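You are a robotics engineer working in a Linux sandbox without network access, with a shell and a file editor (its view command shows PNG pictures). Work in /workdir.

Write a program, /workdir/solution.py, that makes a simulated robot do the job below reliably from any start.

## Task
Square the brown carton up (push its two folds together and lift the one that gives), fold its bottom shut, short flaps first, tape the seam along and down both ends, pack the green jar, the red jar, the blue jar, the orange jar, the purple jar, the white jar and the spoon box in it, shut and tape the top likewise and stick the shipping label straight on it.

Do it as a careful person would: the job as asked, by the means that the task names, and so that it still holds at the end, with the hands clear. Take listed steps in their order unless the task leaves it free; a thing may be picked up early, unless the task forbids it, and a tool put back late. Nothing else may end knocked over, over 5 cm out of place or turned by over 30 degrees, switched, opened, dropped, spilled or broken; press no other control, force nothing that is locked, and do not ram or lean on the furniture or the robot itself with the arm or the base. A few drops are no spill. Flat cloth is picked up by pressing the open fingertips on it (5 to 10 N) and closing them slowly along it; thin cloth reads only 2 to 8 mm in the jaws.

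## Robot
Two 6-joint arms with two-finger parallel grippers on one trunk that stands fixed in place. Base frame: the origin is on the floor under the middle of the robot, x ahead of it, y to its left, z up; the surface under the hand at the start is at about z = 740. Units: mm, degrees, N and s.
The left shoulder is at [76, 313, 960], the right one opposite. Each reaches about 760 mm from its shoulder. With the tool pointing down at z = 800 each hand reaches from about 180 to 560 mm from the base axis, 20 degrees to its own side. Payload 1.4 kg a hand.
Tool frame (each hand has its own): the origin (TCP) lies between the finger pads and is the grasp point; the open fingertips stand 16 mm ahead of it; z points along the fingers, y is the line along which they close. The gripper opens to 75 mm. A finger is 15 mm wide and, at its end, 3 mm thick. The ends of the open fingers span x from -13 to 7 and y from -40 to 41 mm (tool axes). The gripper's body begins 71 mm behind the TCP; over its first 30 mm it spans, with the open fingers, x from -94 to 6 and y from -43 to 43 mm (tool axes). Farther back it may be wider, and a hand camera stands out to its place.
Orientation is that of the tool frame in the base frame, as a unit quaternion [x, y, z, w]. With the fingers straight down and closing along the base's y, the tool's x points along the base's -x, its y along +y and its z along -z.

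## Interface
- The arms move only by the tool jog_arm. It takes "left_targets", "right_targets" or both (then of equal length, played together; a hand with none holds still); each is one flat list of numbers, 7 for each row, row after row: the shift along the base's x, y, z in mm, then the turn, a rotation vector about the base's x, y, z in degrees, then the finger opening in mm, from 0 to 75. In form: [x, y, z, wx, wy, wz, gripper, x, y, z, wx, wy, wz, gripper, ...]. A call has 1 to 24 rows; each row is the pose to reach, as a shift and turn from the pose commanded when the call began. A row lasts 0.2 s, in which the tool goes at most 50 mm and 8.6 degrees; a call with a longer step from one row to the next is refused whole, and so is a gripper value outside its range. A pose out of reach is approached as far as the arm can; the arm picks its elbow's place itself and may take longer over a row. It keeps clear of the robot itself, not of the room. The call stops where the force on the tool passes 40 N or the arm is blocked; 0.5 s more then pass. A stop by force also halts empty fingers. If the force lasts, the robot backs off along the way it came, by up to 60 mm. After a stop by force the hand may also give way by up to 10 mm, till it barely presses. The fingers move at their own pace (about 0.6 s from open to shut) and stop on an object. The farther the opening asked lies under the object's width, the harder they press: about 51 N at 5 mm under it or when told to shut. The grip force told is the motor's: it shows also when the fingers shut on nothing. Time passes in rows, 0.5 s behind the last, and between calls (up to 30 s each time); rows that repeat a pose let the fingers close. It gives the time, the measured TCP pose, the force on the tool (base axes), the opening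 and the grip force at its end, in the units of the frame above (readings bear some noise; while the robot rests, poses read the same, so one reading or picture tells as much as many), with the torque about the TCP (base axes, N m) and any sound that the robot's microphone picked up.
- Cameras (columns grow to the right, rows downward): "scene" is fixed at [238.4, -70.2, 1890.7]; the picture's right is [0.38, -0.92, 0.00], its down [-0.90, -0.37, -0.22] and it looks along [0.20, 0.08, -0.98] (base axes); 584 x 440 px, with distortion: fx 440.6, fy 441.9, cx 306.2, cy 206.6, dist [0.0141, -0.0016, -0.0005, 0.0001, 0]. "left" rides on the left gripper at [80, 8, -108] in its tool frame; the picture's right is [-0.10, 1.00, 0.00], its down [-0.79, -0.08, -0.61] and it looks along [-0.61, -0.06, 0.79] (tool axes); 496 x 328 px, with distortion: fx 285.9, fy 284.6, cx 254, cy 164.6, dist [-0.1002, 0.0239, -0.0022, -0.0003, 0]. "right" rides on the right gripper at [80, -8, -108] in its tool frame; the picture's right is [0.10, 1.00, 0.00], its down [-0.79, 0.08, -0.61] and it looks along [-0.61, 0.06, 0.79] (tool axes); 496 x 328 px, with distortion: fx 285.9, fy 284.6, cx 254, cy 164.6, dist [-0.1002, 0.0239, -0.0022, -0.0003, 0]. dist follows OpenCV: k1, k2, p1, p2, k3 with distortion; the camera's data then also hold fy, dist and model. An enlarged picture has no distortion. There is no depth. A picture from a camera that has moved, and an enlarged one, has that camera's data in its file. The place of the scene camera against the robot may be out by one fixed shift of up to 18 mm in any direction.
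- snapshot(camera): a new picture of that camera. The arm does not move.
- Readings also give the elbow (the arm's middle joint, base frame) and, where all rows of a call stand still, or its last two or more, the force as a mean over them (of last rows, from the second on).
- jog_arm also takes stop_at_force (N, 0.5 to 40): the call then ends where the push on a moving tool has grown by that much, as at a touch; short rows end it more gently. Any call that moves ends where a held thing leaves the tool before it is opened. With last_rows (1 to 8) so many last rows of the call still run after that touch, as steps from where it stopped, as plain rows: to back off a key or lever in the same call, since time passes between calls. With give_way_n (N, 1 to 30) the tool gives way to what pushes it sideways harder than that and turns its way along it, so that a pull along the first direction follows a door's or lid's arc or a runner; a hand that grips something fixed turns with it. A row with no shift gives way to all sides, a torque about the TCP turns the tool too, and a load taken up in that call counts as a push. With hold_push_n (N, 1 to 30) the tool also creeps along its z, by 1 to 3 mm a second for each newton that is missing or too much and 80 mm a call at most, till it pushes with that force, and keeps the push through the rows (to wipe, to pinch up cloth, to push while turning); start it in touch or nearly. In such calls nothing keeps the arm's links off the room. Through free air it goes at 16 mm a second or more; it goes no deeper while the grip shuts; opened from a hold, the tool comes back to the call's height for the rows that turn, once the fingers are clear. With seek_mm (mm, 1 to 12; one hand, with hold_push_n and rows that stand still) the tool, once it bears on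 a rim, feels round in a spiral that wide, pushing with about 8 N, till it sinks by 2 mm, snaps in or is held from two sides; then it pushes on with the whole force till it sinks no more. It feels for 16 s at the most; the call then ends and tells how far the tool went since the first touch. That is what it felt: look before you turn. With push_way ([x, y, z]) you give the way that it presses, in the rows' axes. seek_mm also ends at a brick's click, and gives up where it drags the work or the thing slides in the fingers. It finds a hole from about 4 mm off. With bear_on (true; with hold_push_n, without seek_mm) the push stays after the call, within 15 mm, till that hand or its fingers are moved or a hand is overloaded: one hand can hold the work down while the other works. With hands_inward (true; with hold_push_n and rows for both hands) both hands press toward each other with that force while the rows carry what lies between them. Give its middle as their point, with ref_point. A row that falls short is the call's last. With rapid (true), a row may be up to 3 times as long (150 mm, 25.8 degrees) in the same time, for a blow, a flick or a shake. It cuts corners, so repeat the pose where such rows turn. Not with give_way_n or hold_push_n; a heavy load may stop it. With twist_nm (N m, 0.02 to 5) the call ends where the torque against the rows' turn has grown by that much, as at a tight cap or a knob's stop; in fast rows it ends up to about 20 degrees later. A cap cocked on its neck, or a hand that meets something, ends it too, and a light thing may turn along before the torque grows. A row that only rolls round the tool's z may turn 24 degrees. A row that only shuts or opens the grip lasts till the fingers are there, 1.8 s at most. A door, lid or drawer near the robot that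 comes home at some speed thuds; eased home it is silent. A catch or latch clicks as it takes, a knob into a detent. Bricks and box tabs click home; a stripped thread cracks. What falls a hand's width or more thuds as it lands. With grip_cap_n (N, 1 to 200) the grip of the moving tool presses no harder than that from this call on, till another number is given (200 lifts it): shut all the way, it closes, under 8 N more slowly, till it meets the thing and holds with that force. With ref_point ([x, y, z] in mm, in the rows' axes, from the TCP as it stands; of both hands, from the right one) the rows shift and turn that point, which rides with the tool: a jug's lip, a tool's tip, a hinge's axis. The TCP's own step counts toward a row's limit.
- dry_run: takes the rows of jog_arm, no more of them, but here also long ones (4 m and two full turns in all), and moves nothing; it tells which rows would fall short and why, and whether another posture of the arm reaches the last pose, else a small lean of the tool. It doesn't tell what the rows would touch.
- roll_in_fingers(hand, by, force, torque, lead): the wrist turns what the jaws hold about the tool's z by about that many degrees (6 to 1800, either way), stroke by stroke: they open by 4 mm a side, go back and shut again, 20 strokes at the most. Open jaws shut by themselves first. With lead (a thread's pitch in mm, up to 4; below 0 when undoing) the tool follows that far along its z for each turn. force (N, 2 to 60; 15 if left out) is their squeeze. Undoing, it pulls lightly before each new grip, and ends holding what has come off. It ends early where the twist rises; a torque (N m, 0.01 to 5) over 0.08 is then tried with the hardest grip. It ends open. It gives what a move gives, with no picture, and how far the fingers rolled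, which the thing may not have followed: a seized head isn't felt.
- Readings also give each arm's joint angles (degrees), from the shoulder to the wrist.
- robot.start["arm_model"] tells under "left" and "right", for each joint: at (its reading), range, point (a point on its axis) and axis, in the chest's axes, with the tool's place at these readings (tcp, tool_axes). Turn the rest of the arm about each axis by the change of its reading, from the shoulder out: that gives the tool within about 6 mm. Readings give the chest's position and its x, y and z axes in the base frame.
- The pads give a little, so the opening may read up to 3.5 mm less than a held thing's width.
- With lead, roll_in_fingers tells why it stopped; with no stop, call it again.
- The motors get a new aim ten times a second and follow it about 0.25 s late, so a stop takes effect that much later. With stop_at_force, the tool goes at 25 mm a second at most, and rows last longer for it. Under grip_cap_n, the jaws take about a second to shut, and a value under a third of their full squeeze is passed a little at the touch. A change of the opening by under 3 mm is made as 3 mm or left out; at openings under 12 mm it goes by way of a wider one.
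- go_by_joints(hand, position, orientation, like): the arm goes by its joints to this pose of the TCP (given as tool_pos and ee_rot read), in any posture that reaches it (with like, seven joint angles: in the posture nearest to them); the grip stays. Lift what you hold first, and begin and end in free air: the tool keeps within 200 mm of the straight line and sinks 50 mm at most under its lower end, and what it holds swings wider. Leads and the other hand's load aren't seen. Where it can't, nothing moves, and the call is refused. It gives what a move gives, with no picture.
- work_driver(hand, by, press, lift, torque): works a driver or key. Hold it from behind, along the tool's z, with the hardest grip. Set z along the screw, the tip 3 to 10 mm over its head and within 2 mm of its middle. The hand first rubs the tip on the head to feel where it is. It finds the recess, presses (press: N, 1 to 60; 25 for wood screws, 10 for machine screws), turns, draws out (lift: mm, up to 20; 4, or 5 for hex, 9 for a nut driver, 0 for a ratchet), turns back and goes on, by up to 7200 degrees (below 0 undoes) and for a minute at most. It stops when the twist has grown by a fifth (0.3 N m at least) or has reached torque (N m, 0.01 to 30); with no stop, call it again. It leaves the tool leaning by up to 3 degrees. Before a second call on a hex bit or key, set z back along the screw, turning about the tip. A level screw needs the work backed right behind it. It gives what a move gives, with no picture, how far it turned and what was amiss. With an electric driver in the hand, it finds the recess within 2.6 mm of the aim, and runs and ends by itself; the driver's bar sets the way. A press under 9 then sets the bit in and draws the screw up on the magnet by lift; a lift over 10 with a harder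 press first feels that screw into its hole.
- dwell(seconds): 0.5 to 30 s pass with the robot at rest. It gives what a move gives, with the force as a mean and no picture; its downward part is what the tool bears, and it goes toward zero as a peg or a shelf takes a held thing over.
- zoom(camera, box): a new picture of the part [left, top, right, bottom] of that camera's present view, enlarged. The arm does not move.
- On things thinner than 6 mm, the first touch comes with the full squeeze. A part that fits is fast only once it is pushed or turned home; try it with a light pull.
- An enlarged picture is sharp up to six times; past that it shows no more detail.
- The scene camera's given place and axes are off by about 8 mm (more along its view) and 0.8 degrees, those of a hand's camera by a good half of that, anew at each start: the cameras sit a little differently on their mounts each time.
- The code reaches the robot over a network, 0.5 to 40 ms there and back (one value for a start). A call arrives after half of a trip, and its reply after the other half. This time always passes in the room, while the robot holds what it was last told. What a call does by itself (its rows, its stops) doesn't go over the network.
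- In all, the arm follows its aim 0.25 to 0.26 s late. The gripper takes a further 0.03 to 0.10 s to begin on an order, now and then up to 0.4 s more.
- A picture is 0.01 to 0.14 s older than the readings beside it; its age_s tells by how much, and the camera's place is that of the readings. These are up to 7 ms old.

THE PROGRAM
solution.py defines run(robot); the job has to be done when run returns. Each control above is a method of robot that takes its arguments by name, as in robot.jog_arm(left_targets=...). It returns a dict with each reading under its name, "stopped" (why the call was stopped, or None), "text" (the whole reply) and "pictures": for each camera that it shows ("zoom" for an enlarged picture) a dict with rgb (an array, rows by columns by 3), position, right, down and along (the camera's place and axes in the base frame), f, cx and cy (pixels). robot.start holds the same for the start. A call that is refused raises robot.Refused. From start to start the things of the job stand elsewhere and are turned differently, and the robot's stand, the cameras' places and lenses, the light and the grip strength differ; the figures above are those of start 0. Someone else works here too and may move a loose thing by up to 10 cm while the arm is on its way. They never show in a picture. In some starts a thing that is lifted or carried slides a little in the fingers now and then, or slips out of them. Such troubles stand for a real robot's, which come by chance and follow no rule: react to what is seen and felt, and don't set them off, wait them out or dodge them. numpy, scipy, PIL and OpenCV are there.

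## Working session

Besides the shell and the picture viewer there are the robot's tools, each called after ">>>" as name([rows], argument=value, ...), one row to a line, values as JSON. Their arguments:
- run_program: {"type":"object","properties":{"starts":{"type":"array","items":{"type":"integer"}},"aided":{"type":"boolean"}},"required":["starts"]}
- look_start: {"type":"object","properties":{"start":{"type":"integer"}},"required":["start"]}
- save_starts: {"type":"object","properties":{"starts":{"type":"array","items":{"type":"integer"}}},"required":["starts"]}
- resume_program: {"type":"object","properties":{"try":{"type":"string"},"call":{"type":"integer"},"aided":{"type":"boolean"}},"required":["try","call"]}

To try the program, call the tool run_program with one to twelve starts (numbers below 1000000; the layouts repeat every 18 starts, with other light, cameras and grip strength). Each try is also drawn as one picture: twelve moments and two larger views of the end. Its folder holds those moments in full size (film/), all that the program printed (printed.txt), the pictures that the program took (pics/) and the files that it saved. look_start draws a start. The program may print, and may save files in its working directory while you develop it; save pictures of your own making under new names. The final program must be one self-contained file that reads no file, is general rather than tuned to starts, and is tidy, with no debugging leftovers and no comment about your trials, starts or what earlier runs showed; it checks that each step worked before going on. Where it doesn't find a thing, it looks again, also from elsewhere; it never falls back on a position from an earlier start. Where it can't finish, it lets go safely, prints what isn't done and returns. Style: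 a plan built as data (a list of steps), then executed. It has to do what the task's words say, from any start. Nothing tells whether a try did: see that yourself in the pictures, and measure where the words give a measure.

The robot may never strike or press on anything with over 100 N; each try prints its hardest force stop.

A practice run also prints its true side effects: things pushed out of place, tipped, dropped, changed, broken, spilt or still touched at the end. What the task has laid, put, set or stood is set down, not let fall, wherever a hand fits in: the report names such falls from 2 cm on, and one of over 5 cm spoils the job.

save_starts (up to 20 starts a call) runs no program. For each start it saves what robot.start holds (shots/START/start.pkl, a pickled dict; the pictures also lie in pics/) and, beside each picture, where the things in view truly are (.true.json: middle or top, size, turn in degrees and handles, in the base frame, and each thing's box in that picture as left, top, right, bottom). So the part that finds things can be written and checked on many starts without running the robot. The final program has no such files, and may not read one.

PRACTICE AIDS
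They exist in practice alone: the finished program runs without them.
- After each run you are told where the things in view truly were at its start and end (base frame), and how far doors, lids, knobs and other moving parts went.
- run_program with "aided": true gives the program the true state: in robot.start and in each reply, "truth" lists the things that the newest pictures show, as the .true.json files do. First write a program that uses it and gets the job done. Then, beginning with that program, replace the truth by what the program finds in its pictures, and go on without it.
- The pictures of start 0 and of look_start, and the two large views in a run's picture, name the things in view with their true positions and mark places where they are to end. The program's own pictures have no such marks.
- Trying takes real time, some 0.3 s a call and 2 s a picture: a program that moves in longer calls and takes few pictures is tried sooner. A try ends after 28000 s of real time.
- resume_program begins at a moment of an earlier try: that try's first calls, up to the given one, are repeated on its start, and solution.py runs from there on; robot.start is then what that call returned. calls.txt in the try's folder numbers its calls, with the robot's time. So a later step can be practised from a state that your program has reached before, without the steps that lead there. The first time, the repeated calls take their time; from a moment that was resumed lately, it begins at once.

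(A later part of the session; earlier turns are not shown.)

```bash
cd /workdir; cat src/m_fold.py
```

```text
# ---------------------------------------------------------------------------------------------
# Squaring, turning and folding the carton
# ---------------------------------------------------------------------------------------------

# Stages of squaring: opening angle, squeezing force, slide to the right, lift of the left fold.
SQUEEZE = ((2, 0, 0, 0), (2, 19, 0, 0), (8, 19, 0, 0), (16, 17, 0, 0), (30, 13, 0, 0), (40, 9, 0, 4),
           (50, 7, 0, 14), (60, 5.5, 0, 26), (70, 4.5, 60, 28), (80, 4, 130, 28), (92, 3.5, 130, 12),
           (104, 3, 130, 0))
CAGE = 34
PRESS_SPOTS = (-100, -85, -70, -57, -33, -17, 0, 17, 33, 57, 70, 85, 100)


def inset(x):
    """How far the edge of the flat sleeve stands back at this place: the flaps are narrower."""
    return CARD * (np.abs(x) > LONG_WALL / 2)


def cage_point(angle, lean):
    """Where the lower fingertip goes: on the fold at first, later with the corner between the jaws."""
    share = np.clip((angle - 30) / 40, 0, 1)
    rise = 0.7 + share * (CARD - CAGE * sin(lean) - 0.7)
    steep = np.maximum(angle, 70)
    return right_fold(angle) + vec(0, -share * (CARD + rise * cos(steep)) / sin(steep), rise)


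Squaring = namedtuple('Squaring', 'left left_contact right over rest')
CAGE_CONTACT = vec(-3, -CAGE / 2, TIP)


def plan_square(cell):
    """Ways for both hands to open the sleeve from where it stands and to over-fold it."""
    angle, _, slide, lift = np.array(SQUEEZE, float).T
    base, angle = cell.sleeve, np.maximum(angle, cell.opened)
    slide = slide * np.clip(at(inv(cell.flat), place(base))[1] / slide[-1] + 1, 0, 1)
    bases = base @ shift(0, -slide - LONG / 2, 0) @ rot(X, atan2(lift, LONG)) @ shift(0, LONG / 2, 0)
    rest, early = base @ shift(0, -slide[-1], 0), np.clip((60 - angle) / 30, 0, 1)

    c = choices(x=PRESS_SPOTS, lean=(24, 30), late=(36, 48), out=(0, 14), spin=(0, 25, 50))
    lean = c.lean + (c.late - c.lean) * np.clip((angle - 55) / 35, 0, 1)
    attitude = rot(X, -lean) @ rot(Y, -c.out) @ rot(Z, c.spin) @ DOWN
    tip_corners = vec(np.array([-5, -5, 6, 6]), np.array([-3, 3, -3, 3]), TIP)
    tips = along(attitude[:, :1], tip_corners)
    lead = np.exp(-tips[..., 1:2]) / np.exp(-tips[..., 1:2]).sum(1, keepdims=True)
    contact = (lead * tip_corners).sum(1, keepdims=True)
    height = np.maximum(2.8, 0.7 + along(attitude[:, :1], contact)[..., 2] - tips[..., 2].min(1, keepdims=True))
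    lefts = shift(at(bases, vec(c.x, LONG / 2 - inset(c.x) * early, height)) - place(base)) @ base
    lefts = cell.options('left', lefts @ attitude @ shift(-contact), 0, np.abs(c.x + 10) / 150 + (height - 2.8) / 3,
                         without=['carton'], touched=sleeve_solids(bases, angle))
    if not lefts:
        return -np.inf, None
    left, left_x = lefts[0], c.x[lefts[0].number, 0]

    c = choices(x=PRESS_SPOTS, lean=(16, 22), out=(0, 8, 16))
    attitude = rot(X, c.lean) @ rot(Y, -c.out) @ DOWN @ shift(-CAGE_CONTACT)
    rights = bases @ shift(cage_point(angle, c.lean) + vec(c.x, inset(c.x) * early, 0)) @ attitude
    overs = rest @ shift(cage_point(vec(100, 112, 120, 128, OVERFOLD), c.lean) + vec(c.x, 0, 0)) @ attitude
    joint, free = cell.room('right', rights, CAGE, without=['carton'])
    joint = np.minimum(joint, joint_room(cell.arms['right'].joints_for(overs)).min(-1))
    cost = np.abs(c.x - left_x) / 150 + np.abs(c.x + 10) / 300 + c.out / 100
    score, n = top(zip(merit(joint, free) - cost.ravel(), itertools.count()))
    return weakest(left.merit, score), Squaring(left.way, contact[left.number, 0], rights[n], overs[n], rest)


def square_up(cell):
    """Opens the flat sleeve, carries it clear of the goods and over-folds it so that it stays square."""
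    left, right, base = cell.arms['left'], cell.arms['right'], cell.sleeve
    ways = best(plan_square(cell))
    left.contact, right.contact = ways.left_contact, CAGE_CONTACT
    line = unit(at(ways.left, left.contact) - at(ways.right, right.contact)) * np.array(SQUEEZE)[:, 1:2]
    flat = cell.opened < 15

    def stand(away, up=(0, 0)):
        return {'left': Aim(shift(along(base, away * Y) + up[0] * Z) @ ways.left[0], 0),
                'right': Aim(shift(along(base, -away * Y) + up[1] * Z) @ ways.right[0], CAGE)}

    def squeeze(*stages, up=(0, 0)):
        cell.move(speed=14, hold=1,
                  left=[Aim(shift(up[0] * Z) @ ways.left[k], 0, -line[k]) for k in stages],
                  right=[Aim(shift(up[1] * Z) @ ways.right[k], CAGE, line[k]) for k in stages])
        cell.st(f'squeezed{stages}'); cell.ang()  #dbg
        return norm(at(left.pose, left.contact) - at(right.pose, right.contact))

    for hand, aim in stand(6 if flat else 20, (70, 70)).items():
        cell.travel(hand, aim.pose, aim.opening)
    expect_unmoved(cell)
    for up in ((0, 0), (-0.5, -1.5), (0, 1.5), (1.5, 0), (1.5, 3), (0, -3)):
        cell.move(speed=18, hold=1, **stand(6 if flat else 20, up))
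        cell.move(hold=1, **stand(-1.5, up))
        if not flat:
            break
        if 'FAKE' in globals(): break  #dbg
        if squeeze(1, up=up) - squeeze(2, 3, 4, up=up) > 0:
            break
        squeeze(3, 2, 1, 0, up=up)
    else:
        raise Trouble('the sleeve did not open')
    cell.set_sleeve(base, 30)
    for stages in ((5, 6, 7), (8, 9), (10, 11)):
        squeeze(*stages)
    cell.set_sleeve(ways.rest, 90)
    cell.move(hold=1, right=Aim(None, CAGE, line[-1] - 5 * Z))
    cell.press('right', -Z, 7, most=5)
    cell.st('held'); cell.ang()  #dbg
    cell.move(left=[Aim(shift(along(base, step)) @ ways.left[-1]) for step in ((0, 25, 30), (0, 100, 130))])
    cell.move(speed=14, right=[Aim(pose, CAGE, -4 * Z) for pose in ways.over[1:]])
    cell.press('right', -Z, 7)
    cell.call('dwell', seconds=4)
    cell.st('over'); cell.ang()  #dbg
    cell.move(speed=14, right=[Aim(shift(0, 0, 3) @ pose) for pose in (*ways.over[-2::-1], ways.right[-2])]
              + [Aim(shift(along(base, (0, -25, 45))) @ ways.right[-2])])
    left.contact = right.contact = TIP * Z
    cell.st('released'); cell.zoom_at(place(ways.rest), 400); cell.ang()  #dbg
    cell.go_home(*HANDS)
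    cell.snap('scene'); cell.ang()  #dbg


def carry_way(cell, goal):
    """The poses of a carried box, and of the frame in which the hands pinch it.

    They pinch it where it will hang the right way up. A box that is tipped over is set on its edge
    and pivots the last part between the fingertips. A packed one is too heavy for them and slides.
    """
    start, above, below = cell.box, extent(cell.upper), extent(cell.lower)
    outline = box_outline(above, below)
    tipping = wrap(atan2(*goal[2, 1:3]) - atan2(*start[2, 1:3]))
    up = goal[2, :3]
    rim = 5 if cell.packed else 27 if (cell.upper if up[2] > 0 else cell.lower)[0] > 20 else 34
    pinch = shift(up * vec(0, 45, rim) + abs(up[1]) * (above - below) / 7 * Z)
    balance = atan2((goal @ pinch)[2, 3] - TABLE, (start @ pinch)[2, 3] - TABLE)
    pivots = tipping / 90 * (68 - balance) * np.linspace(1, 0, 4)
    landing = goal @ rot(X, -pivots)
    edge = outline[carried(landing[0], outline)[:, 2].argmin(), :3]
    landing = shift(at(goal, edge) - at(landing, edge)) @ landing
    flight = blend(start, landing[0], np.linspace(0, 1, 5))
    flight = shift(0, 0, TABLE + (0 if cell.packed else 18) - carried(flight, outline)[..., 2].min(-1)) @ flight
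    boxes = np.array([start, *flight, *landing])
    return boxes, boxes @ pinch @ rot(X, np.r_[np.zeros(6), pivots - pivots[0]])


def hug_end(hand, way):
    """Which end wall of the box is this hand's: +1 or -1 along its x."""
    return 1 if (along(way[3], X) @ Y > 0) == (hand == 'left') else -1


def hug_options(cell, hand, boxes, pinches):
    """Ways for the edge of a hand's shut fingertips to press on its end wall all along a carry."""
    end = hug_end(hand, boxes)
    c = choices(spin=range(0, 360, 10), tilt=(-56, -46, -32, 32, 46, 56))
    grasp = (shift(end * (LONG / 2 + CARD), 0, 0) @ rot(Y, -90 * end) @ rot(Z, c.spin) @ rot(X, c.tilt)
             @ shift(-1, -3 * np.sign(c.tilt), -TIP))
    off = shift(18 * end, 0, 0)
    poses = np.array([pinches[0] @ off, *pinches, pinches[-1] @ off]) @ grasp
    return cell.options(hand, poses, 0, without=['carton'],
                        touched=box_solids(np.array([boxes[0], *boxes, boxes[-1]]), cell.upper, cell.lower))


def plan_carry(cell, goal):
    """The merit of a carry, and the box's way with the best pair of grips."""
    boxes, pinches = carry_way(cell, goal)
    swept = carried(boxes, box_outline(extent(cell.upper), extent(cell.lower)))
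    room = gap(swept, cell.solids('table', 'carton'))
    if (room[2:] < min(8, room[0] - 2)).any():
        return -np.inf, None
    score, grips = cell.pair(*(hug_options(cell, hand, boxes, pinches) for hand in HANDS))
    return score - max(0, 1 - room[2:].min() / 25), (boxes, grips)


def carry(cell, goal):
    """Takes the box between the fingertips of both hands to another pose on the table."""
    way, grips = best(plan_carry(cell, goal))
    print('carry', I(place(goal)), I(heading(goal)), [grips[h].merit.round(2) for h in HANDS])  #dbg
    for hand in HANDS:
        cell.travel(hand, grips[hand].way[0], 0)
    expect_unmoved(cell)
    squeeze, cell.or_else = 9 if cell.packed else 7, [goal]
    aims = {hand: [Aim(pose, 0, -squeeze * hug_end(hand, way) * along(box, X))
                   for pose, box in zip(grips[hand].way[1:], way)] for hand in HANDS}
    cell.move(speed=12, **{hand: [Aim(aims[hand][0].pose), aims[hand][0]] for hand in HANDS})
    for part in (slice(1, 3), slice(3, 6), slice(6, None)):
        cell.move(speed=18, hold=1, **{hand: aims[hand][part] for hand in HANDS})
        cell.st('carried'); cell.snap('scene'); cell.ang()  #dbg
    cell.move(speed=15, **{hand: [Aim(pose) for pose in grips[hand].way[-2:]] for hand in HANDS})
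    cell.set_box(goal)
    cell.or_else = [shift(place(goal - way[0]) * (X + Y)) @ way[0] @ inv(goal) @ cell.box]
    cell.go_home(*HANDS)


def flap_ways(box, side, angles, offset=0, face=1, opening=0, radius=48, stances=None):
    """Ways for a fingertip to push one flap through these angles, and their costs; each begins off the flap.

    It pushes on the outer face (`face` 1) or the inner one (-1). Open fingers straddle the wall.
    """
    flaps = rot(X, -np.array([angles[0], *angles], float))
    c = stances or choices(spin=range(0, 360, 180 if opening else 30), lean=range(-30, 46, 15),
                           tilt=range(-45, 46, 15), yaw=(0,))
    finger = vec(1, np.where(c.spin < 180, 1, -1), 1)
    edges = finger * (FINGER_EDGES + opening / 2 * Y)
    edges = edges if opening else np.concatenate([edges, edges * vec(1, -1, 1)], 1)
    skin = -CARD * (face > 0)
    poses = (shift(at(flaps, vec(offset, skin, radius))) @ rot(Z, c.yaw) @ rot(X, face * c.lean) @ rot(Y, c.tilt)
             @ rot(Z, c.spin) @ DOWN @ shift(-finger * vec(1, opening / 2, TIP)))
    local = at((inv(flaps) @ poses)[:, :, None], edges[:, None])
    sunk = np.where(local[..., 2] < FLAP, face * (local[..., 1] - skin), 0).max(-1)
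    back = sunk + 16 * (np.arange(len(flaps)) == 0)
    cost = norm(vec(c.lean, c.tilt, c.yaw)).ravel() / 300 + sunk.max(-1) / 60
    return hinge(box, side) @ shift(-face * back[..., None] * along(flaps, Y)) @ poses, cost


def flap_options(cell, hand, poses, opening, cost, moving, own):
    """The feasible ones of such ways, with the flaps `moving` by them, the hand's `own` among these."""
    solids = box_solids(cell.box, [moving.get(side, angle) for side, angle in enumerate(cell.upper)])[:8]
    return cell.options(hand, poses, opening, cost, without=['carton'], pushed=[solids[side] for side in own],
                        touched=[solid for side, solid in enumerate(solids) if side not in own])


def sides_by_hand(box, sides):
    """Which of two opposite flaps each hand takes."""
    left_first = place(hinge(box, sides[0]))[1] > place(hinge(box, sides[1]))[1]
    return dict(zip(HANDS, sides if left_first else sides[::-1]))


Fold = namedtuple('Fold', 'pair angles rest face opening radius')
OVERFOLD_SHORT = Fold(SHORT_FLAPS, (0, 15, 30, 50, 70, 90, 110, 130, 145, 160), 88, 1, 62, 46)
SHUT_LONG = Fold(LONG_FLAPS, (0, 8, 16, 25, 38, 52, 64, 77, 90), 51, 1, 0, 62)
SPREAD_SHORT = Fold(SHORT_FLAPS, (0, -15, -35, -55, -75, -95), -50, -1, 0, 55)
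RAISE_SHORT = Fold(SHORT_FLAPS, (-54, -35, -15, 5, 22, 40), 6, 1, 0, 55)


def plan_flaps(cell, fold):
    """Ways for both hands to push two opposite flaps at once, in line with each other."""
    moving, plans = {side: np.array([fold.angles[0], *fold.angles]) for side in fold.pair}, []
    for offset in (0, -35, 35):
        options = {}
        for hand, side in sides_by_hand(cell.box, fold.pair).items():
            poses, cost = flap_ways(cell.box, side, fold.angles, offset if side < 2 else -offset,
                                    fold.face, fold.opening, fold.radius)
            options[hand] = flap_options(cell, hand, poses, fold.opening, cost, moving, [side])
        score, ways = cell.pair(**options)
        plans.append((score - abs(offset) / 300, ways))
        if score > GOOD:
            break
    return top(plans)


def flap_aims(cell, side, poses, angles):
    """The aims that take a flap through these angles; a crease resists evenly once it yields."""
    angles, rest, crease = np.array(angles, float), cell.upper[side], hinge(cell.box, side)
    radius = norm(at(inv(crease) @ poses[-1], TIP * Z)[1:])
    bent = np.clip((angles - rest) / (13 + abs(rest) / 2), -1, 1)
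    pushes = CREASE_TORQUE * (LONG if side in LONG_FLAPS else SHORT) / radius * bent
    pushes[-1] += 4 * (side in LONG_FLAPS)
    normals = along(crease @ rot(X, -angles), Y)
    return [Aim(pose, None, push * normal) for pose, push, normal in zip(poses, pushes, normals)]


def push_flaps(cell, fold):
    """Both hands push two opposite flaps and let them spring back; tells how far each hand stayed short.

    A flap that is well ahead of the other goes first and is held down, to keep the box in place.
    """
    sides, ways = sides_by_hand(cell.box, fold.pair), best(plan_flaps(cell, fold))
    print('flaps', [ways[h].merit.round(2) for h in HANDS])  #dbg
    for hand in HANDS:
        cell.travel(hand, ways[hand].way[0], fold.opening)
    expect_unmoved(cell)
    aims = {hand: flap_aims(cell, sides[hand], ways[hand].way[1:], fold.angles) for hand in HANDS}
    for hand in HANDS:
        if cell.upper[sides[hand]] > cell.upper[sides[OTHER[hand]]] + 30:
            cell.move(speed=14, **{hand: [*aims.pop(hand), Aim(None, None, -10 * Z)]})
            cell.st('anchor'); cell.snap('scene'); cell.ang()  #dbg
    cell.move(speed=12, hold=6, **aims)
    cell.st('pushed'); cell.snap('scene'); cell.ang()  #dbg
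    short = [norm(at(cell.arms[hand].pose - ways[hand].way[-1], TIP * Z)) for hand in HANDS]
    back = [k + 1 for k, angle in enumerate(fold.angles) if fold.face * (angle - fold.rest) > -15][::-1]
    cell.move(speed=14, **{hand: [*map(Aim, ways[hand].way[back]), Aim(shift(0, 0, 60) @ ways[hand].way[back[-1]])]
                           for hand in HANDS})
    cell.set_box(upper=[fold.rest if side in fold.pair else angle for side, angle in enumerate(cell.upper)])
    cell.go_home(*HANDS)
    return short


# One hand can hold both short flaps: its fingertips on the far one, the roots of its fingers on the
# near one. Stages of getting there: way from the near crease, height, and the hand's lean.
BRIDGING, BRIDGE_SPAN = ((110, 3, 30), (160, 3, 30), (162, -6, 42)), 118
FOLDING_SHORT, FOLDING_LONG = (15, 40, 65, 85, 96), SHUT_LONG.angles
TRAPPED = 6


def plan_tuck(cell):
    """Ways for one hand to bridge the short flaps, and for the other to help and then fold a long flap."""
    sides, plans = sides_by_hand(cell.box, SHORT_FLAPS), []
    angles = (cell.upper[0], *FOLDING_SHORT)
    folding = np.array([angles[0], *angles] + [97] * len(BRIDGING))
    way, height, lean = np.array(BRIDGING, float).T
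    for hand, long in itertools.product(HANDS, LONG_FLAPS):
        helper, crease = OTHER[hand], hinge(cell.box, sides[hand])
        toward = np.sign(at(inv(crease), place(hinge(cell.box, long)))[0])
        c = choices(spin=(270,), lean=lean[:1], tilt=(0,), yaw=toward * np.array((-4, 0, 6, 12)))
        offset = -25 * toward - BRIDGE_SPAN * sin(c.yaw)
        poses, cost = flap_ways(cell.box, sides[hand], angles, offset, radius=55, stances=c)
        bridge = (crease @ shift(offset, way, CARD + height) @ rot(Z, c.yaw) @ rot(X, lean) @ rot(Z, c.spin)
                  @ DOWN @ shift(5, 0, -TIP))
        moving = {side: folding for side in SHORT_FLAPS}
        bridges = flap_options(cell, hand, np.concatenate([poses, bridge], 1), 0, cost, moving, SHORT_FLAPS)
        poses, cost = flap_ways(cell.box, sides[helper], angles, -32 * toward, radius=45)
        holds = flap_options(cell, helper, poses[:, np.minimum(range(len(folding)), len(angles))], 0, cost,
                             moving, [sides[helper]])
        score, ways = cell.pair(**{hand: bridges, helper: holds})
        if ways:
            moving = {0: 90, 2: 90, long: np.array([0, *FOLDING_LONG])}
            poses, cost = flap_ways(cell.box, long, FOLDING_LONG, radius=64)
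            still = cell.arms[hand].balls(ways[hand].way[-1], 0)
            apart = arms_apart(arm_balls(helper, poses[:, :TRAPPED + 1:2], 0), still).min(-1)
            cost = cost + np.where(apart > 4, np.maximum(0, 1 - apart / 25), np.inf)
            plans += [(weakest(score, push.merit), (hand, long, ways, push))
                      for push in flap_options(cell, helper, poses, 0, cost, moving, [long])[:1]]
    return top(plans)


def tuck_flaps(cell):
    """Folds the short flaps over the goods and traps them under one long flap."""
    bridger, long, ways, push = best(plan_tuck(cell))
    helper, angles = OTHER[bridger], (cell.upper[0], *FOLDING_SHORT)
    print('tuck', bridger, long, [w.merit.round(2) for w in (*ways.values(), push)])  #dbg
    for hand in HANDS:
        cell.travel(hand, ways[hand].way[0], 0)
    expect_unmoved(cell)
    cell.move(speed=12, hold=1, **{hand: flap_aims(cell, side, ways[hand].way[1:], angles)
                                   for hand, side in sides_by_hand(cell.box, SHORT_FLAPS).items()})
    cell.st(); cell.snap('scene'); cell.ang()  #dbg
    cell.move(speed=12, hold=1, **{bridger: [Aim(pose, 0, -force * Z)
                                            for pose, force in zip(ways[bridger].way[-3:], (1, 1, 5))]})
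    cell.st(); cell.snap('scene'); cell.ang()  #dbg
    cell.set_box(upper=(90, 0, 90, 0))
    cell.move(speed=14, **{helper: [Aim(None), Aim(shift(0, 0, 50) @ ways[helper].way[-1])]})
    cell.travel(helper, push.way[0])
    cell.st(); cell.snap('scene'); cell.ang()  #dbg
    aims = flap_aims(cell, long, push.way[1:], FOLDING_LONG)
    cell.move(speed=10, hold=1, **{helper: aims[:TRAPPED]})
    cell.st(); cell.snap('scene'); cell.ang()  #dbg
    cell.move(speed=14, **{bridger: [Aim(None), Aim(shift(0, 0, 100) @ ways[bridger].way[-1])]})
    cell.go_home(bridger)
    cell.move(speed=10, hold=6, **{helper: aims[TRAPPED:]})
    cell.st(); cell.snap('scene'); cell.ang()  #dbg
    cell.move(speed=14, **{helper: [*map(Aim, push.way[:TRAPPED - 2:-1]), Aim(shift(0, 0, 60) @ push.way[TRAPPED])]})
    cell.set_box(upper=[90 if side in SHORT_FLAPS else 51 * (side == long) for side in range(4)])
    cell.go_home(helper)
```

```bash
cd /workdir; cat src/n_tape.py src/q_steps.py
```

```text
# ---------------------------------------------------------------------------------------------
# The tape gun. Its frame lies in the middle of the handle, x toward the roller, and z is up
# while it lies on the table.
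# ---------------------------------------------------------------------------------------------

GUN_LEVEL, HANDLE_WIDTH = 29, 22
ROLLER = vec(235, -32, 0)
GUN_BALLS = np.array([(x, 0, 0, 17) for x in (-42, -15, 15, 45)]
                     + [(128.7 + 34 * cos(a), 28.3 + 34 * sin(a), z, 21) for a in range(0, 360, 45) for z in (-9, 9)]
                     + [(x, y, z, 10) for x, y in ((80, -15), (150, -22), (195, -25), (222, -15), (235, -32))
                        for z in (-19, 17)])


def gun_solids(gun):
    return [block(gun, (-58, -11, -GUN_LEVEL), (75, 11, 18)), drum(gun @ shift(128.7, 28.3, -GUN_LEVEL), 54, 60),
            block(gun, (150, -45, -GUN_LEVEL), (248, 10, 26))]


def gun_grasp(turned, lean, reach=30):
    """The tool's pose on the handle; `turned` puts the hand's camera on the roller's side."""
    return shift(reach, 0, -19) @ rot(Y, -np.asarray(lean)) @ rot(Z, 180 * turned) @ DOWN @ shift(0, 0, -TIP)


TAPE_GRASP, TURN_GRASP = gun_grasp(1, 20), gun_grasp(0, 0)


# The stations of a strip up one end, along the seam and down the other end: the roller's way along
# the seam and its height over the lid, the handle's elevation, and the push along and upward.
# At the corners the push turns later than the way, or the roller would be caught under them.
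TAPE_WAY = np.array([
    (-151, -52, 92, 0, 0), (-126, -52, 92, 0, 0), (-126, -52, 92, 7, 0), (-126, -45, 92, 7, 2.5),
    (-126, -15, 90, 6.5, 2.5), (-126, -5, 90, 5, 2.5), (-120, 8, 90, 4.5, 2), (-104, 13, 90, 2.5, 0),
    (-98, 12.5, 90, 2, -7), (-55, 12.5, 90, 1.5, -7.5), (-5, 12.5, 88, 1.5, -7.5), (30, 12.5, 72, 1.5, -7.5),
    (65, 12.5, 54, 1.5, -7.5), (98, 12.5, 46, 1.5, -7), (106, 12.5, 45, 2, -5), (124, 4, 43, 2, -3.5),
    (128, -10, 41, 0, -2.5), (126, -12, 40, -7, -2), (126, -52, 40, -7, -2), (134, -52, 66, -4, 0),
    (161, -42, 66, 0, 0)])
STUCK, CLIMBED, TACKED, CROSSED, ROUNDED, DOWN_END, CUT = 2, 7, 10, 12, 16, 18, 19


def tape_way(seam):
    """The gun's poses and pushes at the stations; `seam` lies on the shut flaps, x the way of travel."""
    way, up, raised, ahead, upward = TAPE_WAY.T
    guns = seam @ shift(way, 0, up) @ rot(Y, 180 - raised) @ rot(X, -90) @ shift(-ROLLER)
    return guns, along(seam, vec(ahead, 0, upward))


def gun_lifts(grasps):
    """Ways down onto the handle for these tool poses."""
    return shift(0, 0, vec(70, 40, 20, 0)) @ grasps


def gun_access(cell, gun, grasp):
    """The merit of taking or laying the gun at this pose with this grasp."""
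    room = gap(carried(gun, GUN_BALLS), cell.solids('table', GUN))
    joint, free = cell.room('right', gun_lifts(gun @ grasp)[None], 50, without=[GUN])
    return float(merit(joint[0], min(free[0], 2 * room)))


def plan_gun_turn(cell):
    """Where to lay the gun so that the hand can take it both ways round."""
    c = choices(turn=range(30, 100, 10), x=range(-90, 91, 30), y=range(-120, 61, 20))
    spots = cell.gun_home @ shift(c.x, c.y, 0) @ rot(Z, c.turn)
    room = gap(carried(spots[:, 0], GUN_BALLS), cell.solids('table', GUN))
    overhang = np.maximum(0, 50 - cell.inside_table(at(spots[:, 0], (128.7, 28.3, 0))))
    cost = 1 - np.clip(room / 30, 0, 1) + overhang / 20 + (np.hypot(c.x, c.y + 120) / 500 + c.turn / 400).ravel()
    ways = np.concatenate([gun_lifts(spots @ grasp) for grasp in (TURN_GRASP, TAPE_GRASP)], 1)
    return top((option.merit, spots[option.number, 0]) for option in
               cell.options('right', ways, 50, np.where(room > 8, cost, np.inf), without=[GUN]))


def take_gun(cell, grasp):
    gun = cell.poses[GUN]
    cell.travel('right', gun_lifts(gun @ grasp)[0], 50)
    found = gun_search(cell)([take_view(cell, 'right')], gun, 0)
    print('gun check', found.sure, I(place(found.pose) - place(gun)))  #dbg
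    expect(found.sure and norm(place(found.pose - gun)) < 10, 'the tape gun is no longer where it was')
    pick_up(cell, 'right', Load(GUN, gun_lifts(gun @ grasp), 50, grasp, HANDLE_WIDTH, 4.6, vec(120, 12, 0), GUN_BALLS))


def lay_gun(cell, gun):
    way = gun_lifts(gun @ cell.arms['right'].load.grasp)
    cell.travel('right', way[0])
    put_down(cell, 'right', way, 50, way[:1])


def lid(box):
    """The frame in the middle of the shut upper flaps, x along the seam toward the left hand."""
    return box @ rot(Z, 90 * sides_by_hand(box, SHORT_FLAPS)['left']) @ shift(0, 0, LONG_WALL / 2 + CARD)


def lid_solid(seam):
    return block(seam, (-LONG / 2 - CARD, -SHORT / 2 - CARD, -LONG_WALL), (LONG / 2 + CARD, SHORT / 2 + CARD, 0))


# Fingertips coming down on the lid: their heights and, where each takes one of the long flaps,
# their opening and the force that the flaps need.
DESCENT, SPREAD, FLAP_SPRINGS = vec(75, 38, 25, 12, 0), vec(66, 66, 54, 46, 42), vec(0, 0, 4, 8, 11)


def press_options(cell, hand, seam, spots, opening, others, count=1):
    """The best ways for fingertips to come down on one of these spots of the lid, clear of the other arm's balls."""
    shut = not np.any(opening)
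    c = choices(spot=range(len(spots)), spin=range(0, 360, 30 if shut else 180), lean=range(-60, 61, 15),
                tilt=range(-60, 61, 20) if shut else (0,))
    x, y = np.array(spots, float)[c.spot.astype(int)].transpose(2, 0, 1)
    poses = seam @ shift(x, y, DESCENT) @ rot(X, c.tilt) @ rot(Y, c.lean) @ rot(Z, c.spin) @ DOWN @ shift(-1, 0, -TIP)
    kept = []
    for option in cell.options(hand, poses, opening, np.hypot(c.lean, c.tilt) / 150, without=['carton'],
                               touched=[lid_solid(seam)]):
        if len(kept) >= count and option.merit < kept[count - 1].merit:
            break
        apart = arms_apart(others[::2, None], arm_balls(hand, option.way[::4], np.max(opening))).min()
        if apart > 8:
            kept.append(option._replace(merit=option.merit - max(0, 0.9 - apart / 35)))
            kept.sort(key=lambda option: -option.merit)
    return kept[:count]


def bear_down(cell, hand, option, force, springs=(0, 0, 0, 0, 0)):
    """From the start of a way, comes down on the lid, which resists with the forces `springs`, and stays there."""
    aims = [Aim(pose, opening, -spring * Z) for pose, opening, spring in zip(option.way, option.opening, springs)]
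    cell.move(speed=10, **{hand: [*aims, Aim(None, None, -0.8 * force * Z)]})
    cell.press(hand, -Z, force, most=8)
    cell.st('borne', [hand])  #dbg
    expect(norm(at(cell.arms[hand].pose - option.way[-1], TIP * Z)) < 18, f'the {hand} hand slid off the lid')


def let_up(cell, hand, sideways=0 * Z):
    pose = cell.arms[hand].aim
    cell.move(speed=12, **{hand: [Aim(None), Aim(shift(0, 0, 12) @ pose), Aim(shift(sideways + 60 * Z) @ pose)]})


def plan_tape(cell):
    """The merit of taping the box where it stands, and the left hand's two holds."""
    arm, seam = cell.arms['right'], lid(cell.box)
    guns, _ = tape_way(seam)
    poses = guns @ TAPE_GRASP
    balls = np.concatenate([arm_balls('right', poses, HANDLE_WIDTH), carried(guns, GUN_BALLS)], -2)
    joints = arm.joints_for(poses)
    score = merit(joint_room(joints).min(), min(gap(balls, cell.solids('carton', GUN)).min(),
                                                arm.trunk_room(joints).min()))
    if np.isfinite(score):
        first = press_options(cell, 'left', seam, [(72, 0), (86, 0)], SPREAD, balls[:TACKED + 1])
        second = press_options(cell, 'left', seam, [(x, -55) for x in (-70, -25, 25)], 0, balls[CROSSED:])
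        if first and second:
            return weakest(score, first[0].merit, second[0].merit), (first[0], second[0])
    return -np.inf, None


def tape(cell):
    """Runs a strip over the seam with the gun in the right hand.

    The left hand holds the flaps shut till the strip does, then the box, and takes up the roller's push.
    """
    left, right, seam = cell.arms['left'], cell.arms['right'], lid(cell.box)
    first, second = best(plan_tape(cell))
    print('tape', [o.merit.round(2) for o in (first, second)])  #dbg
    aims, ahead = [Aim(gun @ TAPE_GRASP, None, push) for gun, push in zip(*tape_way(seam))], along(seam, X)

    def roll(start, end, share=0, speed=8, hold=1):
        ways = {'right': aims[start + 1:end + 1]}
        if share:
            ways['left'] = [Aim(None, None, left.force * Z - share * (aim.force @ ahead) * ahead) for aim in ways['right']]
        cell.move(speed=speed, hold=hold, **ways)
        tape_rep(cell, seam, end, 230 * (end in (TACKED, DOWN_END, CUT)))  #dbg

    cell.travel('left', first.way[0], first.opening[0])
    expect_unmoved(cell)
    bear_down(cell, 'left', first, 21, FLAP_SPRINGS)
    cell.set_box(upper=SHUT)
    cell.travel('right', shift(0, 0, 40) @ aims[0].pose)
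    held_rep(cell, 'right', 'at start')  #dbg
    right.contact, cell.sounds = at(inv(TAPE_GRASP), ROLLER), ''
    roll(-1, STUCK, 1.05, speed=10, hold=4)
    roll(STUCK, CLIMBED, 1.05, speed=7)
    cell.catch_up('right', Z)
    roll(CLIMBED, TACKED, 1.05)
    expect('rip' in cell.sounds, 'the tape did not stick')
    let_up(cell, 'left', 40 * ahead)
    cell.go_home('left')
    roll(TACKED, CROSSED, speed=9)
    cell.travel('left', second.way[0], 0)
    bear_down(cell, 'left', second, 16)
    roll(CROSSED, ROUNDED, 0.6)
    cell.catch_up('right', -Z)
    roll(ROUNDED, DOWN_END, 0.6)
    roll(DOWN_END, CUT, 0.6)
    print(cell.sounds)  #dbg
    roll(CUT, CUT + 1, 0.6)
    right.contact = TIP * Z
    let_up(cell, 'left')
    cell.go_home('left')
    cell.move(speed=15, right=Aim(shift(0, 0, 110) @ right.aim))
    expect('snap' in cell.sounds, 'the tape was not cut')


# ---------------------------------------------------------------------------------------------
# Making room. What a step needs is told by a function that gives its merit in a supposed cell.
# ---------------------------------------------------------------------------------------------

Stand = namedtuple('Stand', 'x y yaw suits enough', defaults=(GOOD - 0.2,))


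def make_room(cell, suits):
    """Sets those goods aside that stand in the way of a step."""
    away = loose(cell)
    wanted = min(FAIR, suits(cell.supposed(away)) - 0.3)
    expect(np.isfinite(wanted), 'there is no room for the hands')
    if suits(cell) >= wanted:
        return
    for name in away[::-1]:
        if suits(cell.supposed(set(away) - {name})) >= wanted:
            away.remove(name)

    def harmless(pose):
        then = cell.supposed(away)
        then.set_thing(name, pose)
        return suits(then) >= wanted

    while away:
        name = away.pop()
        find_item(cell, name)
        move_item(cell, name, harmless)


def box_spots(cell, stand, tipping):
    """Free poses for the box, tipped by this angle, and their costs: the nearest to the wished stand first."""
    attitude = rot(X, tipping) @ rot(Z, -heading(cell.box)) @ shift(-place(cell.box)) @ cell.box
    outline = carried(attitude, box_outline(extent(cell.upper), extent(cell.lower)))
    c = choices(x=range(300, 541, 20), y=range(-160, 161, 20), yaw=stand.yaw + np.arange(-24, 25, 8))
    spots = on_table(c.x, c.y, c.yaw)[:, 0] @ shift(0, 0, -outline[:, 2].min())
    balls = carried(spots, outline[::2])
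    room = gap(balls, cell.solids('table', 'carton'))
    costs = norm(vec(c.x - stand.x, c.y - stand.y, 4 * (c.yaw - stand.yaw)))[:, 0] / 400 + np.maximum(0, 0.6 - room / 80)
    order = [n for n in np.argsort(costs) if room[n] > 12 and cell.inside_table(balls[n]).min() > -45]
    return spots[order] @ attitude, costs[order]


def move_merit(cell, stand, spot):
    score = stand.suits(cell.supposed(box=spot))
    return weakest(score, plan_carry(cell, spot)[0]) if np.isfinite(score) else score


def plan_stand(cell, stand, tipping):
    """The best pose found for the box, among some that differ well from each other."""
    (spots, costs), plans = box_spots(cell, stand, tipping), []
    while len(spots) and len(plans) < 24 and top(plans)[0] < GOOD - len(plans) / 20:
        plans.append((move_merit(cell, stand, spots[0]) - costs[0] / 2, spots[0]))
        other = norm(place(spots) - place(spots[0])) + 3 * norm(turn_between(spots, spots[0])) > 45
        spots, costs = spots[other], costs[other]
    return top(plans)


def stand_box(cell, stand, tipping=0):
    """Has the box stand, tipped by this angle, where a step can be done; moves goods aside if need be."""
    for enough in (stand.enough, 0.3, 0):
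        here = -np.inf if tipping else stand.suits(cell)
        if here > min(enough, stand.enough):
            return
        score, spot = top([(weakest(here, 2.2) + 0.1, None), plan_stand(cell, stand, tipping)])
        if score < FAIR and loose(cell):
            better, spot = top([(score + 0.3, spot), plan_stand(cell.supposed(loose(cell)), stand, tipping)])
            if better > score + 0.3:
                make_room(cell, lambda then: move_merit(then, stand, spot))
                score = better
        print('stand', round(here, 2), round(score, 2))  #dbg
        expect(np.isfinite(score), 'there is no room for the carton')
        if spot is None:
            return
        carry(cell, spot)
        meant = cell.box
        find_box(cell)
        expect(cell.box[2, :3] @ meant[2, :3] > 0.5, 'the carton did not tip over')
        if tipping:
            return


def tipping_merit(cell):
    """The merit of tipping the box over where it stands."""
    spots, _ = box_spots(cell, Stand(*place(cell.box)[:2], 90, None), 90)
    return plan_carry(cell, spots[0])[0] if len(spots) else -np.inf


def bottom_merit(cell):
    return weakest(plan_flaps(cell, OVERFOLD_SHORT)[0], plan_flaps(cell.supposed(upper=(90, 0, 90, 0)), SHUT_LONG)[0])


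def item_merit(cell, name):
    return top((put.merit, None) for _, _, put in packing_ways(cell, name))[0]


def packing_merit(cell):
    spread = cell.supposed(upper=(-50, 0, -50, 0))
    puts = [item_merit(spread, name) for name in ITEMS[1::2] + ITEMS[-1:]]
    return weakest(*puts, plan_flaps(cell, SPREAD_SHORT)[0], plan_flaps(spread, RAISE_SHORT)[0])


FOR_TIPPING = Stand(400, 0, 90, tipping_merit)
FOR_FOLDING = Stand(400, -10, 98, bottom_merit, 0.8)
FOR_SHUTTING = Stand(410, -30, 110, lambda cell: plan_flaps(cell, SHUT_LONG)[0], 0.6)
FOR_TAPING = Stand(440, -60, 143, lambda cell: plan_tape(cell)[0])
FOR_PACKING = Stand(400, 0, 98, packing_merit, 0.7)
FOR_RAISING = Stand(400, 0, 98, lambda cell: plan_flaps(cell, RAISE_SHORT)[0], 0.3)
FOR_TUCKING = Stand(410, -30, 110, lambda cell: plan_tuck(cell)[0])
FOR_LABELLING = Stand(420, -20, 110, lambda cell: plan_label(cell)[0])


# ---------------------------------------------------------------------------------------------
# The steps. Each ends with a look that shows whether it worked, and can be taken up again.
# ---------------------------------------------------------------------------------------------

def square(cell):
    find_sleeve(cell)
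    if cell.opened < 80:
        make_room(cell, lambda then: plan_square(then)[0])
        square_up(cell)
        find_sleeve(cell)
    expect(cell.opened > 80, 'the carton is not square')
    cell.set_box(cell.sleeve @ shift(0, 0, SHORT / 2 + CARD) @ rot(Z, 90) @ rot(X, 90))


def turn_up(cell, bottom, stand):
    """Tips the box over, away from the robot, until its bottom or its top is up."""
    while cell.box[2, 2] < 0.5 or cell.bottom_up != bottom:
        last = cell.box[2, 2] < 0.5
        if not np.isfinite(plan_stand(cell.supposed(loose(cell)), stand if last else FOR_TIPPING, 90)[0]):
            stand_box(cell, FOR_TIPPING)
        stand_box(cell, stand if last else FOR_TIPPING, 90)


def fold_flaps(cell, fold, stand):
    stand_box(cell, stand)
    short = push_flaps(cell, fold)
    seen = find_box(cell)
    print('short', I(short), 'seen', I(seen))  #dbg
    if max(short) > 20 or max(abs(seen[side] - fold.rest) for side in fold.pair) > 25:
        cell.set_box(upper=list(seen))
        raise Trouble('the flaps did not go as far as they should')


def fold_bottom(cell):
    if max(cell.upper[side] for side in LONG_FLAPS) < 25:
        fold_flaps(cell, OVERFOLD_SHORT, FOR_FOLDING)
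    fold_flaps(cell, SHUT_LONG, FOR_SHUTTING)


def tape_seam(cell):
    stand_box(cell, FOR_TAPING)
    find_gun(cell)
    if gun_access(cell, cell.poses[GUN], TAPE_GRASP) < 0.3:
        spot = best(plan_gun_turn(cell))
        print('gun turn', plan_gun_turn(cell)[0], I(place(spot)), I(heading(spot)))  #dbg
        take_gun(cell, TURN_GRASP)
        lay_gun(cell, spot)
        find_gun(cell)
    take_gun(cell, TAPE_GRASP)
    tape(cell)
    lay_gun(cell, cell.poses[GUN])
    cell.go_home('right')
    seen = find_box(cell)
    print('seen', I(seen))  #dbg
    expect(min(seen[side] for side in LONG_FLAPS) > 75, 'the tape does not hold the flaps shut')


def pack(cell, name):
    stand_box(cell, FOR_PACKING._replace(suits=lambda then: item_merit(then, name), enough=0))
    find_item(cell, name)
    pack_item(cell, name)
    find_box(cell)
    pack_rep(cell)  #dbg


def fold_top(cell):
    if max(cell.upper[side] for side in LONG_FLAPS) < 25:
        stand_box(cell, FOR_TUCKING)
        tuck_flaps(cell)
        seen = find_box(cell)
        print('seen', I(seen))  #dbg
    fold_flaps(cell, SHUT_LONG, FOR_SHUTTING)


def label_box(cell):
    if LABEL not in cell.handled:
        stand_box(cell, FOR_LABELLING)
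        find_label(cell)
        take_label(cell)
    if cell.arms['right'].load.name == LABEL:
        stick_label(cell)
    find_box(cell)


def return_gun(cell):
    stand_box(cell, FOR_TIPPING._replace(suits=lambda then: 1 + gun_access(then, cell.gun_home, TURN_GRASP)))
    find_gun(cell)
    take_gun(cell, TURN_GRASP)
    lay_gun(cell, cell.gun_home)
    find_gun(cell)
    expect(norm(place(cell.poses[GUN] - cell.gun_home)) < 20, 'the tape gun is not back in its place')
```

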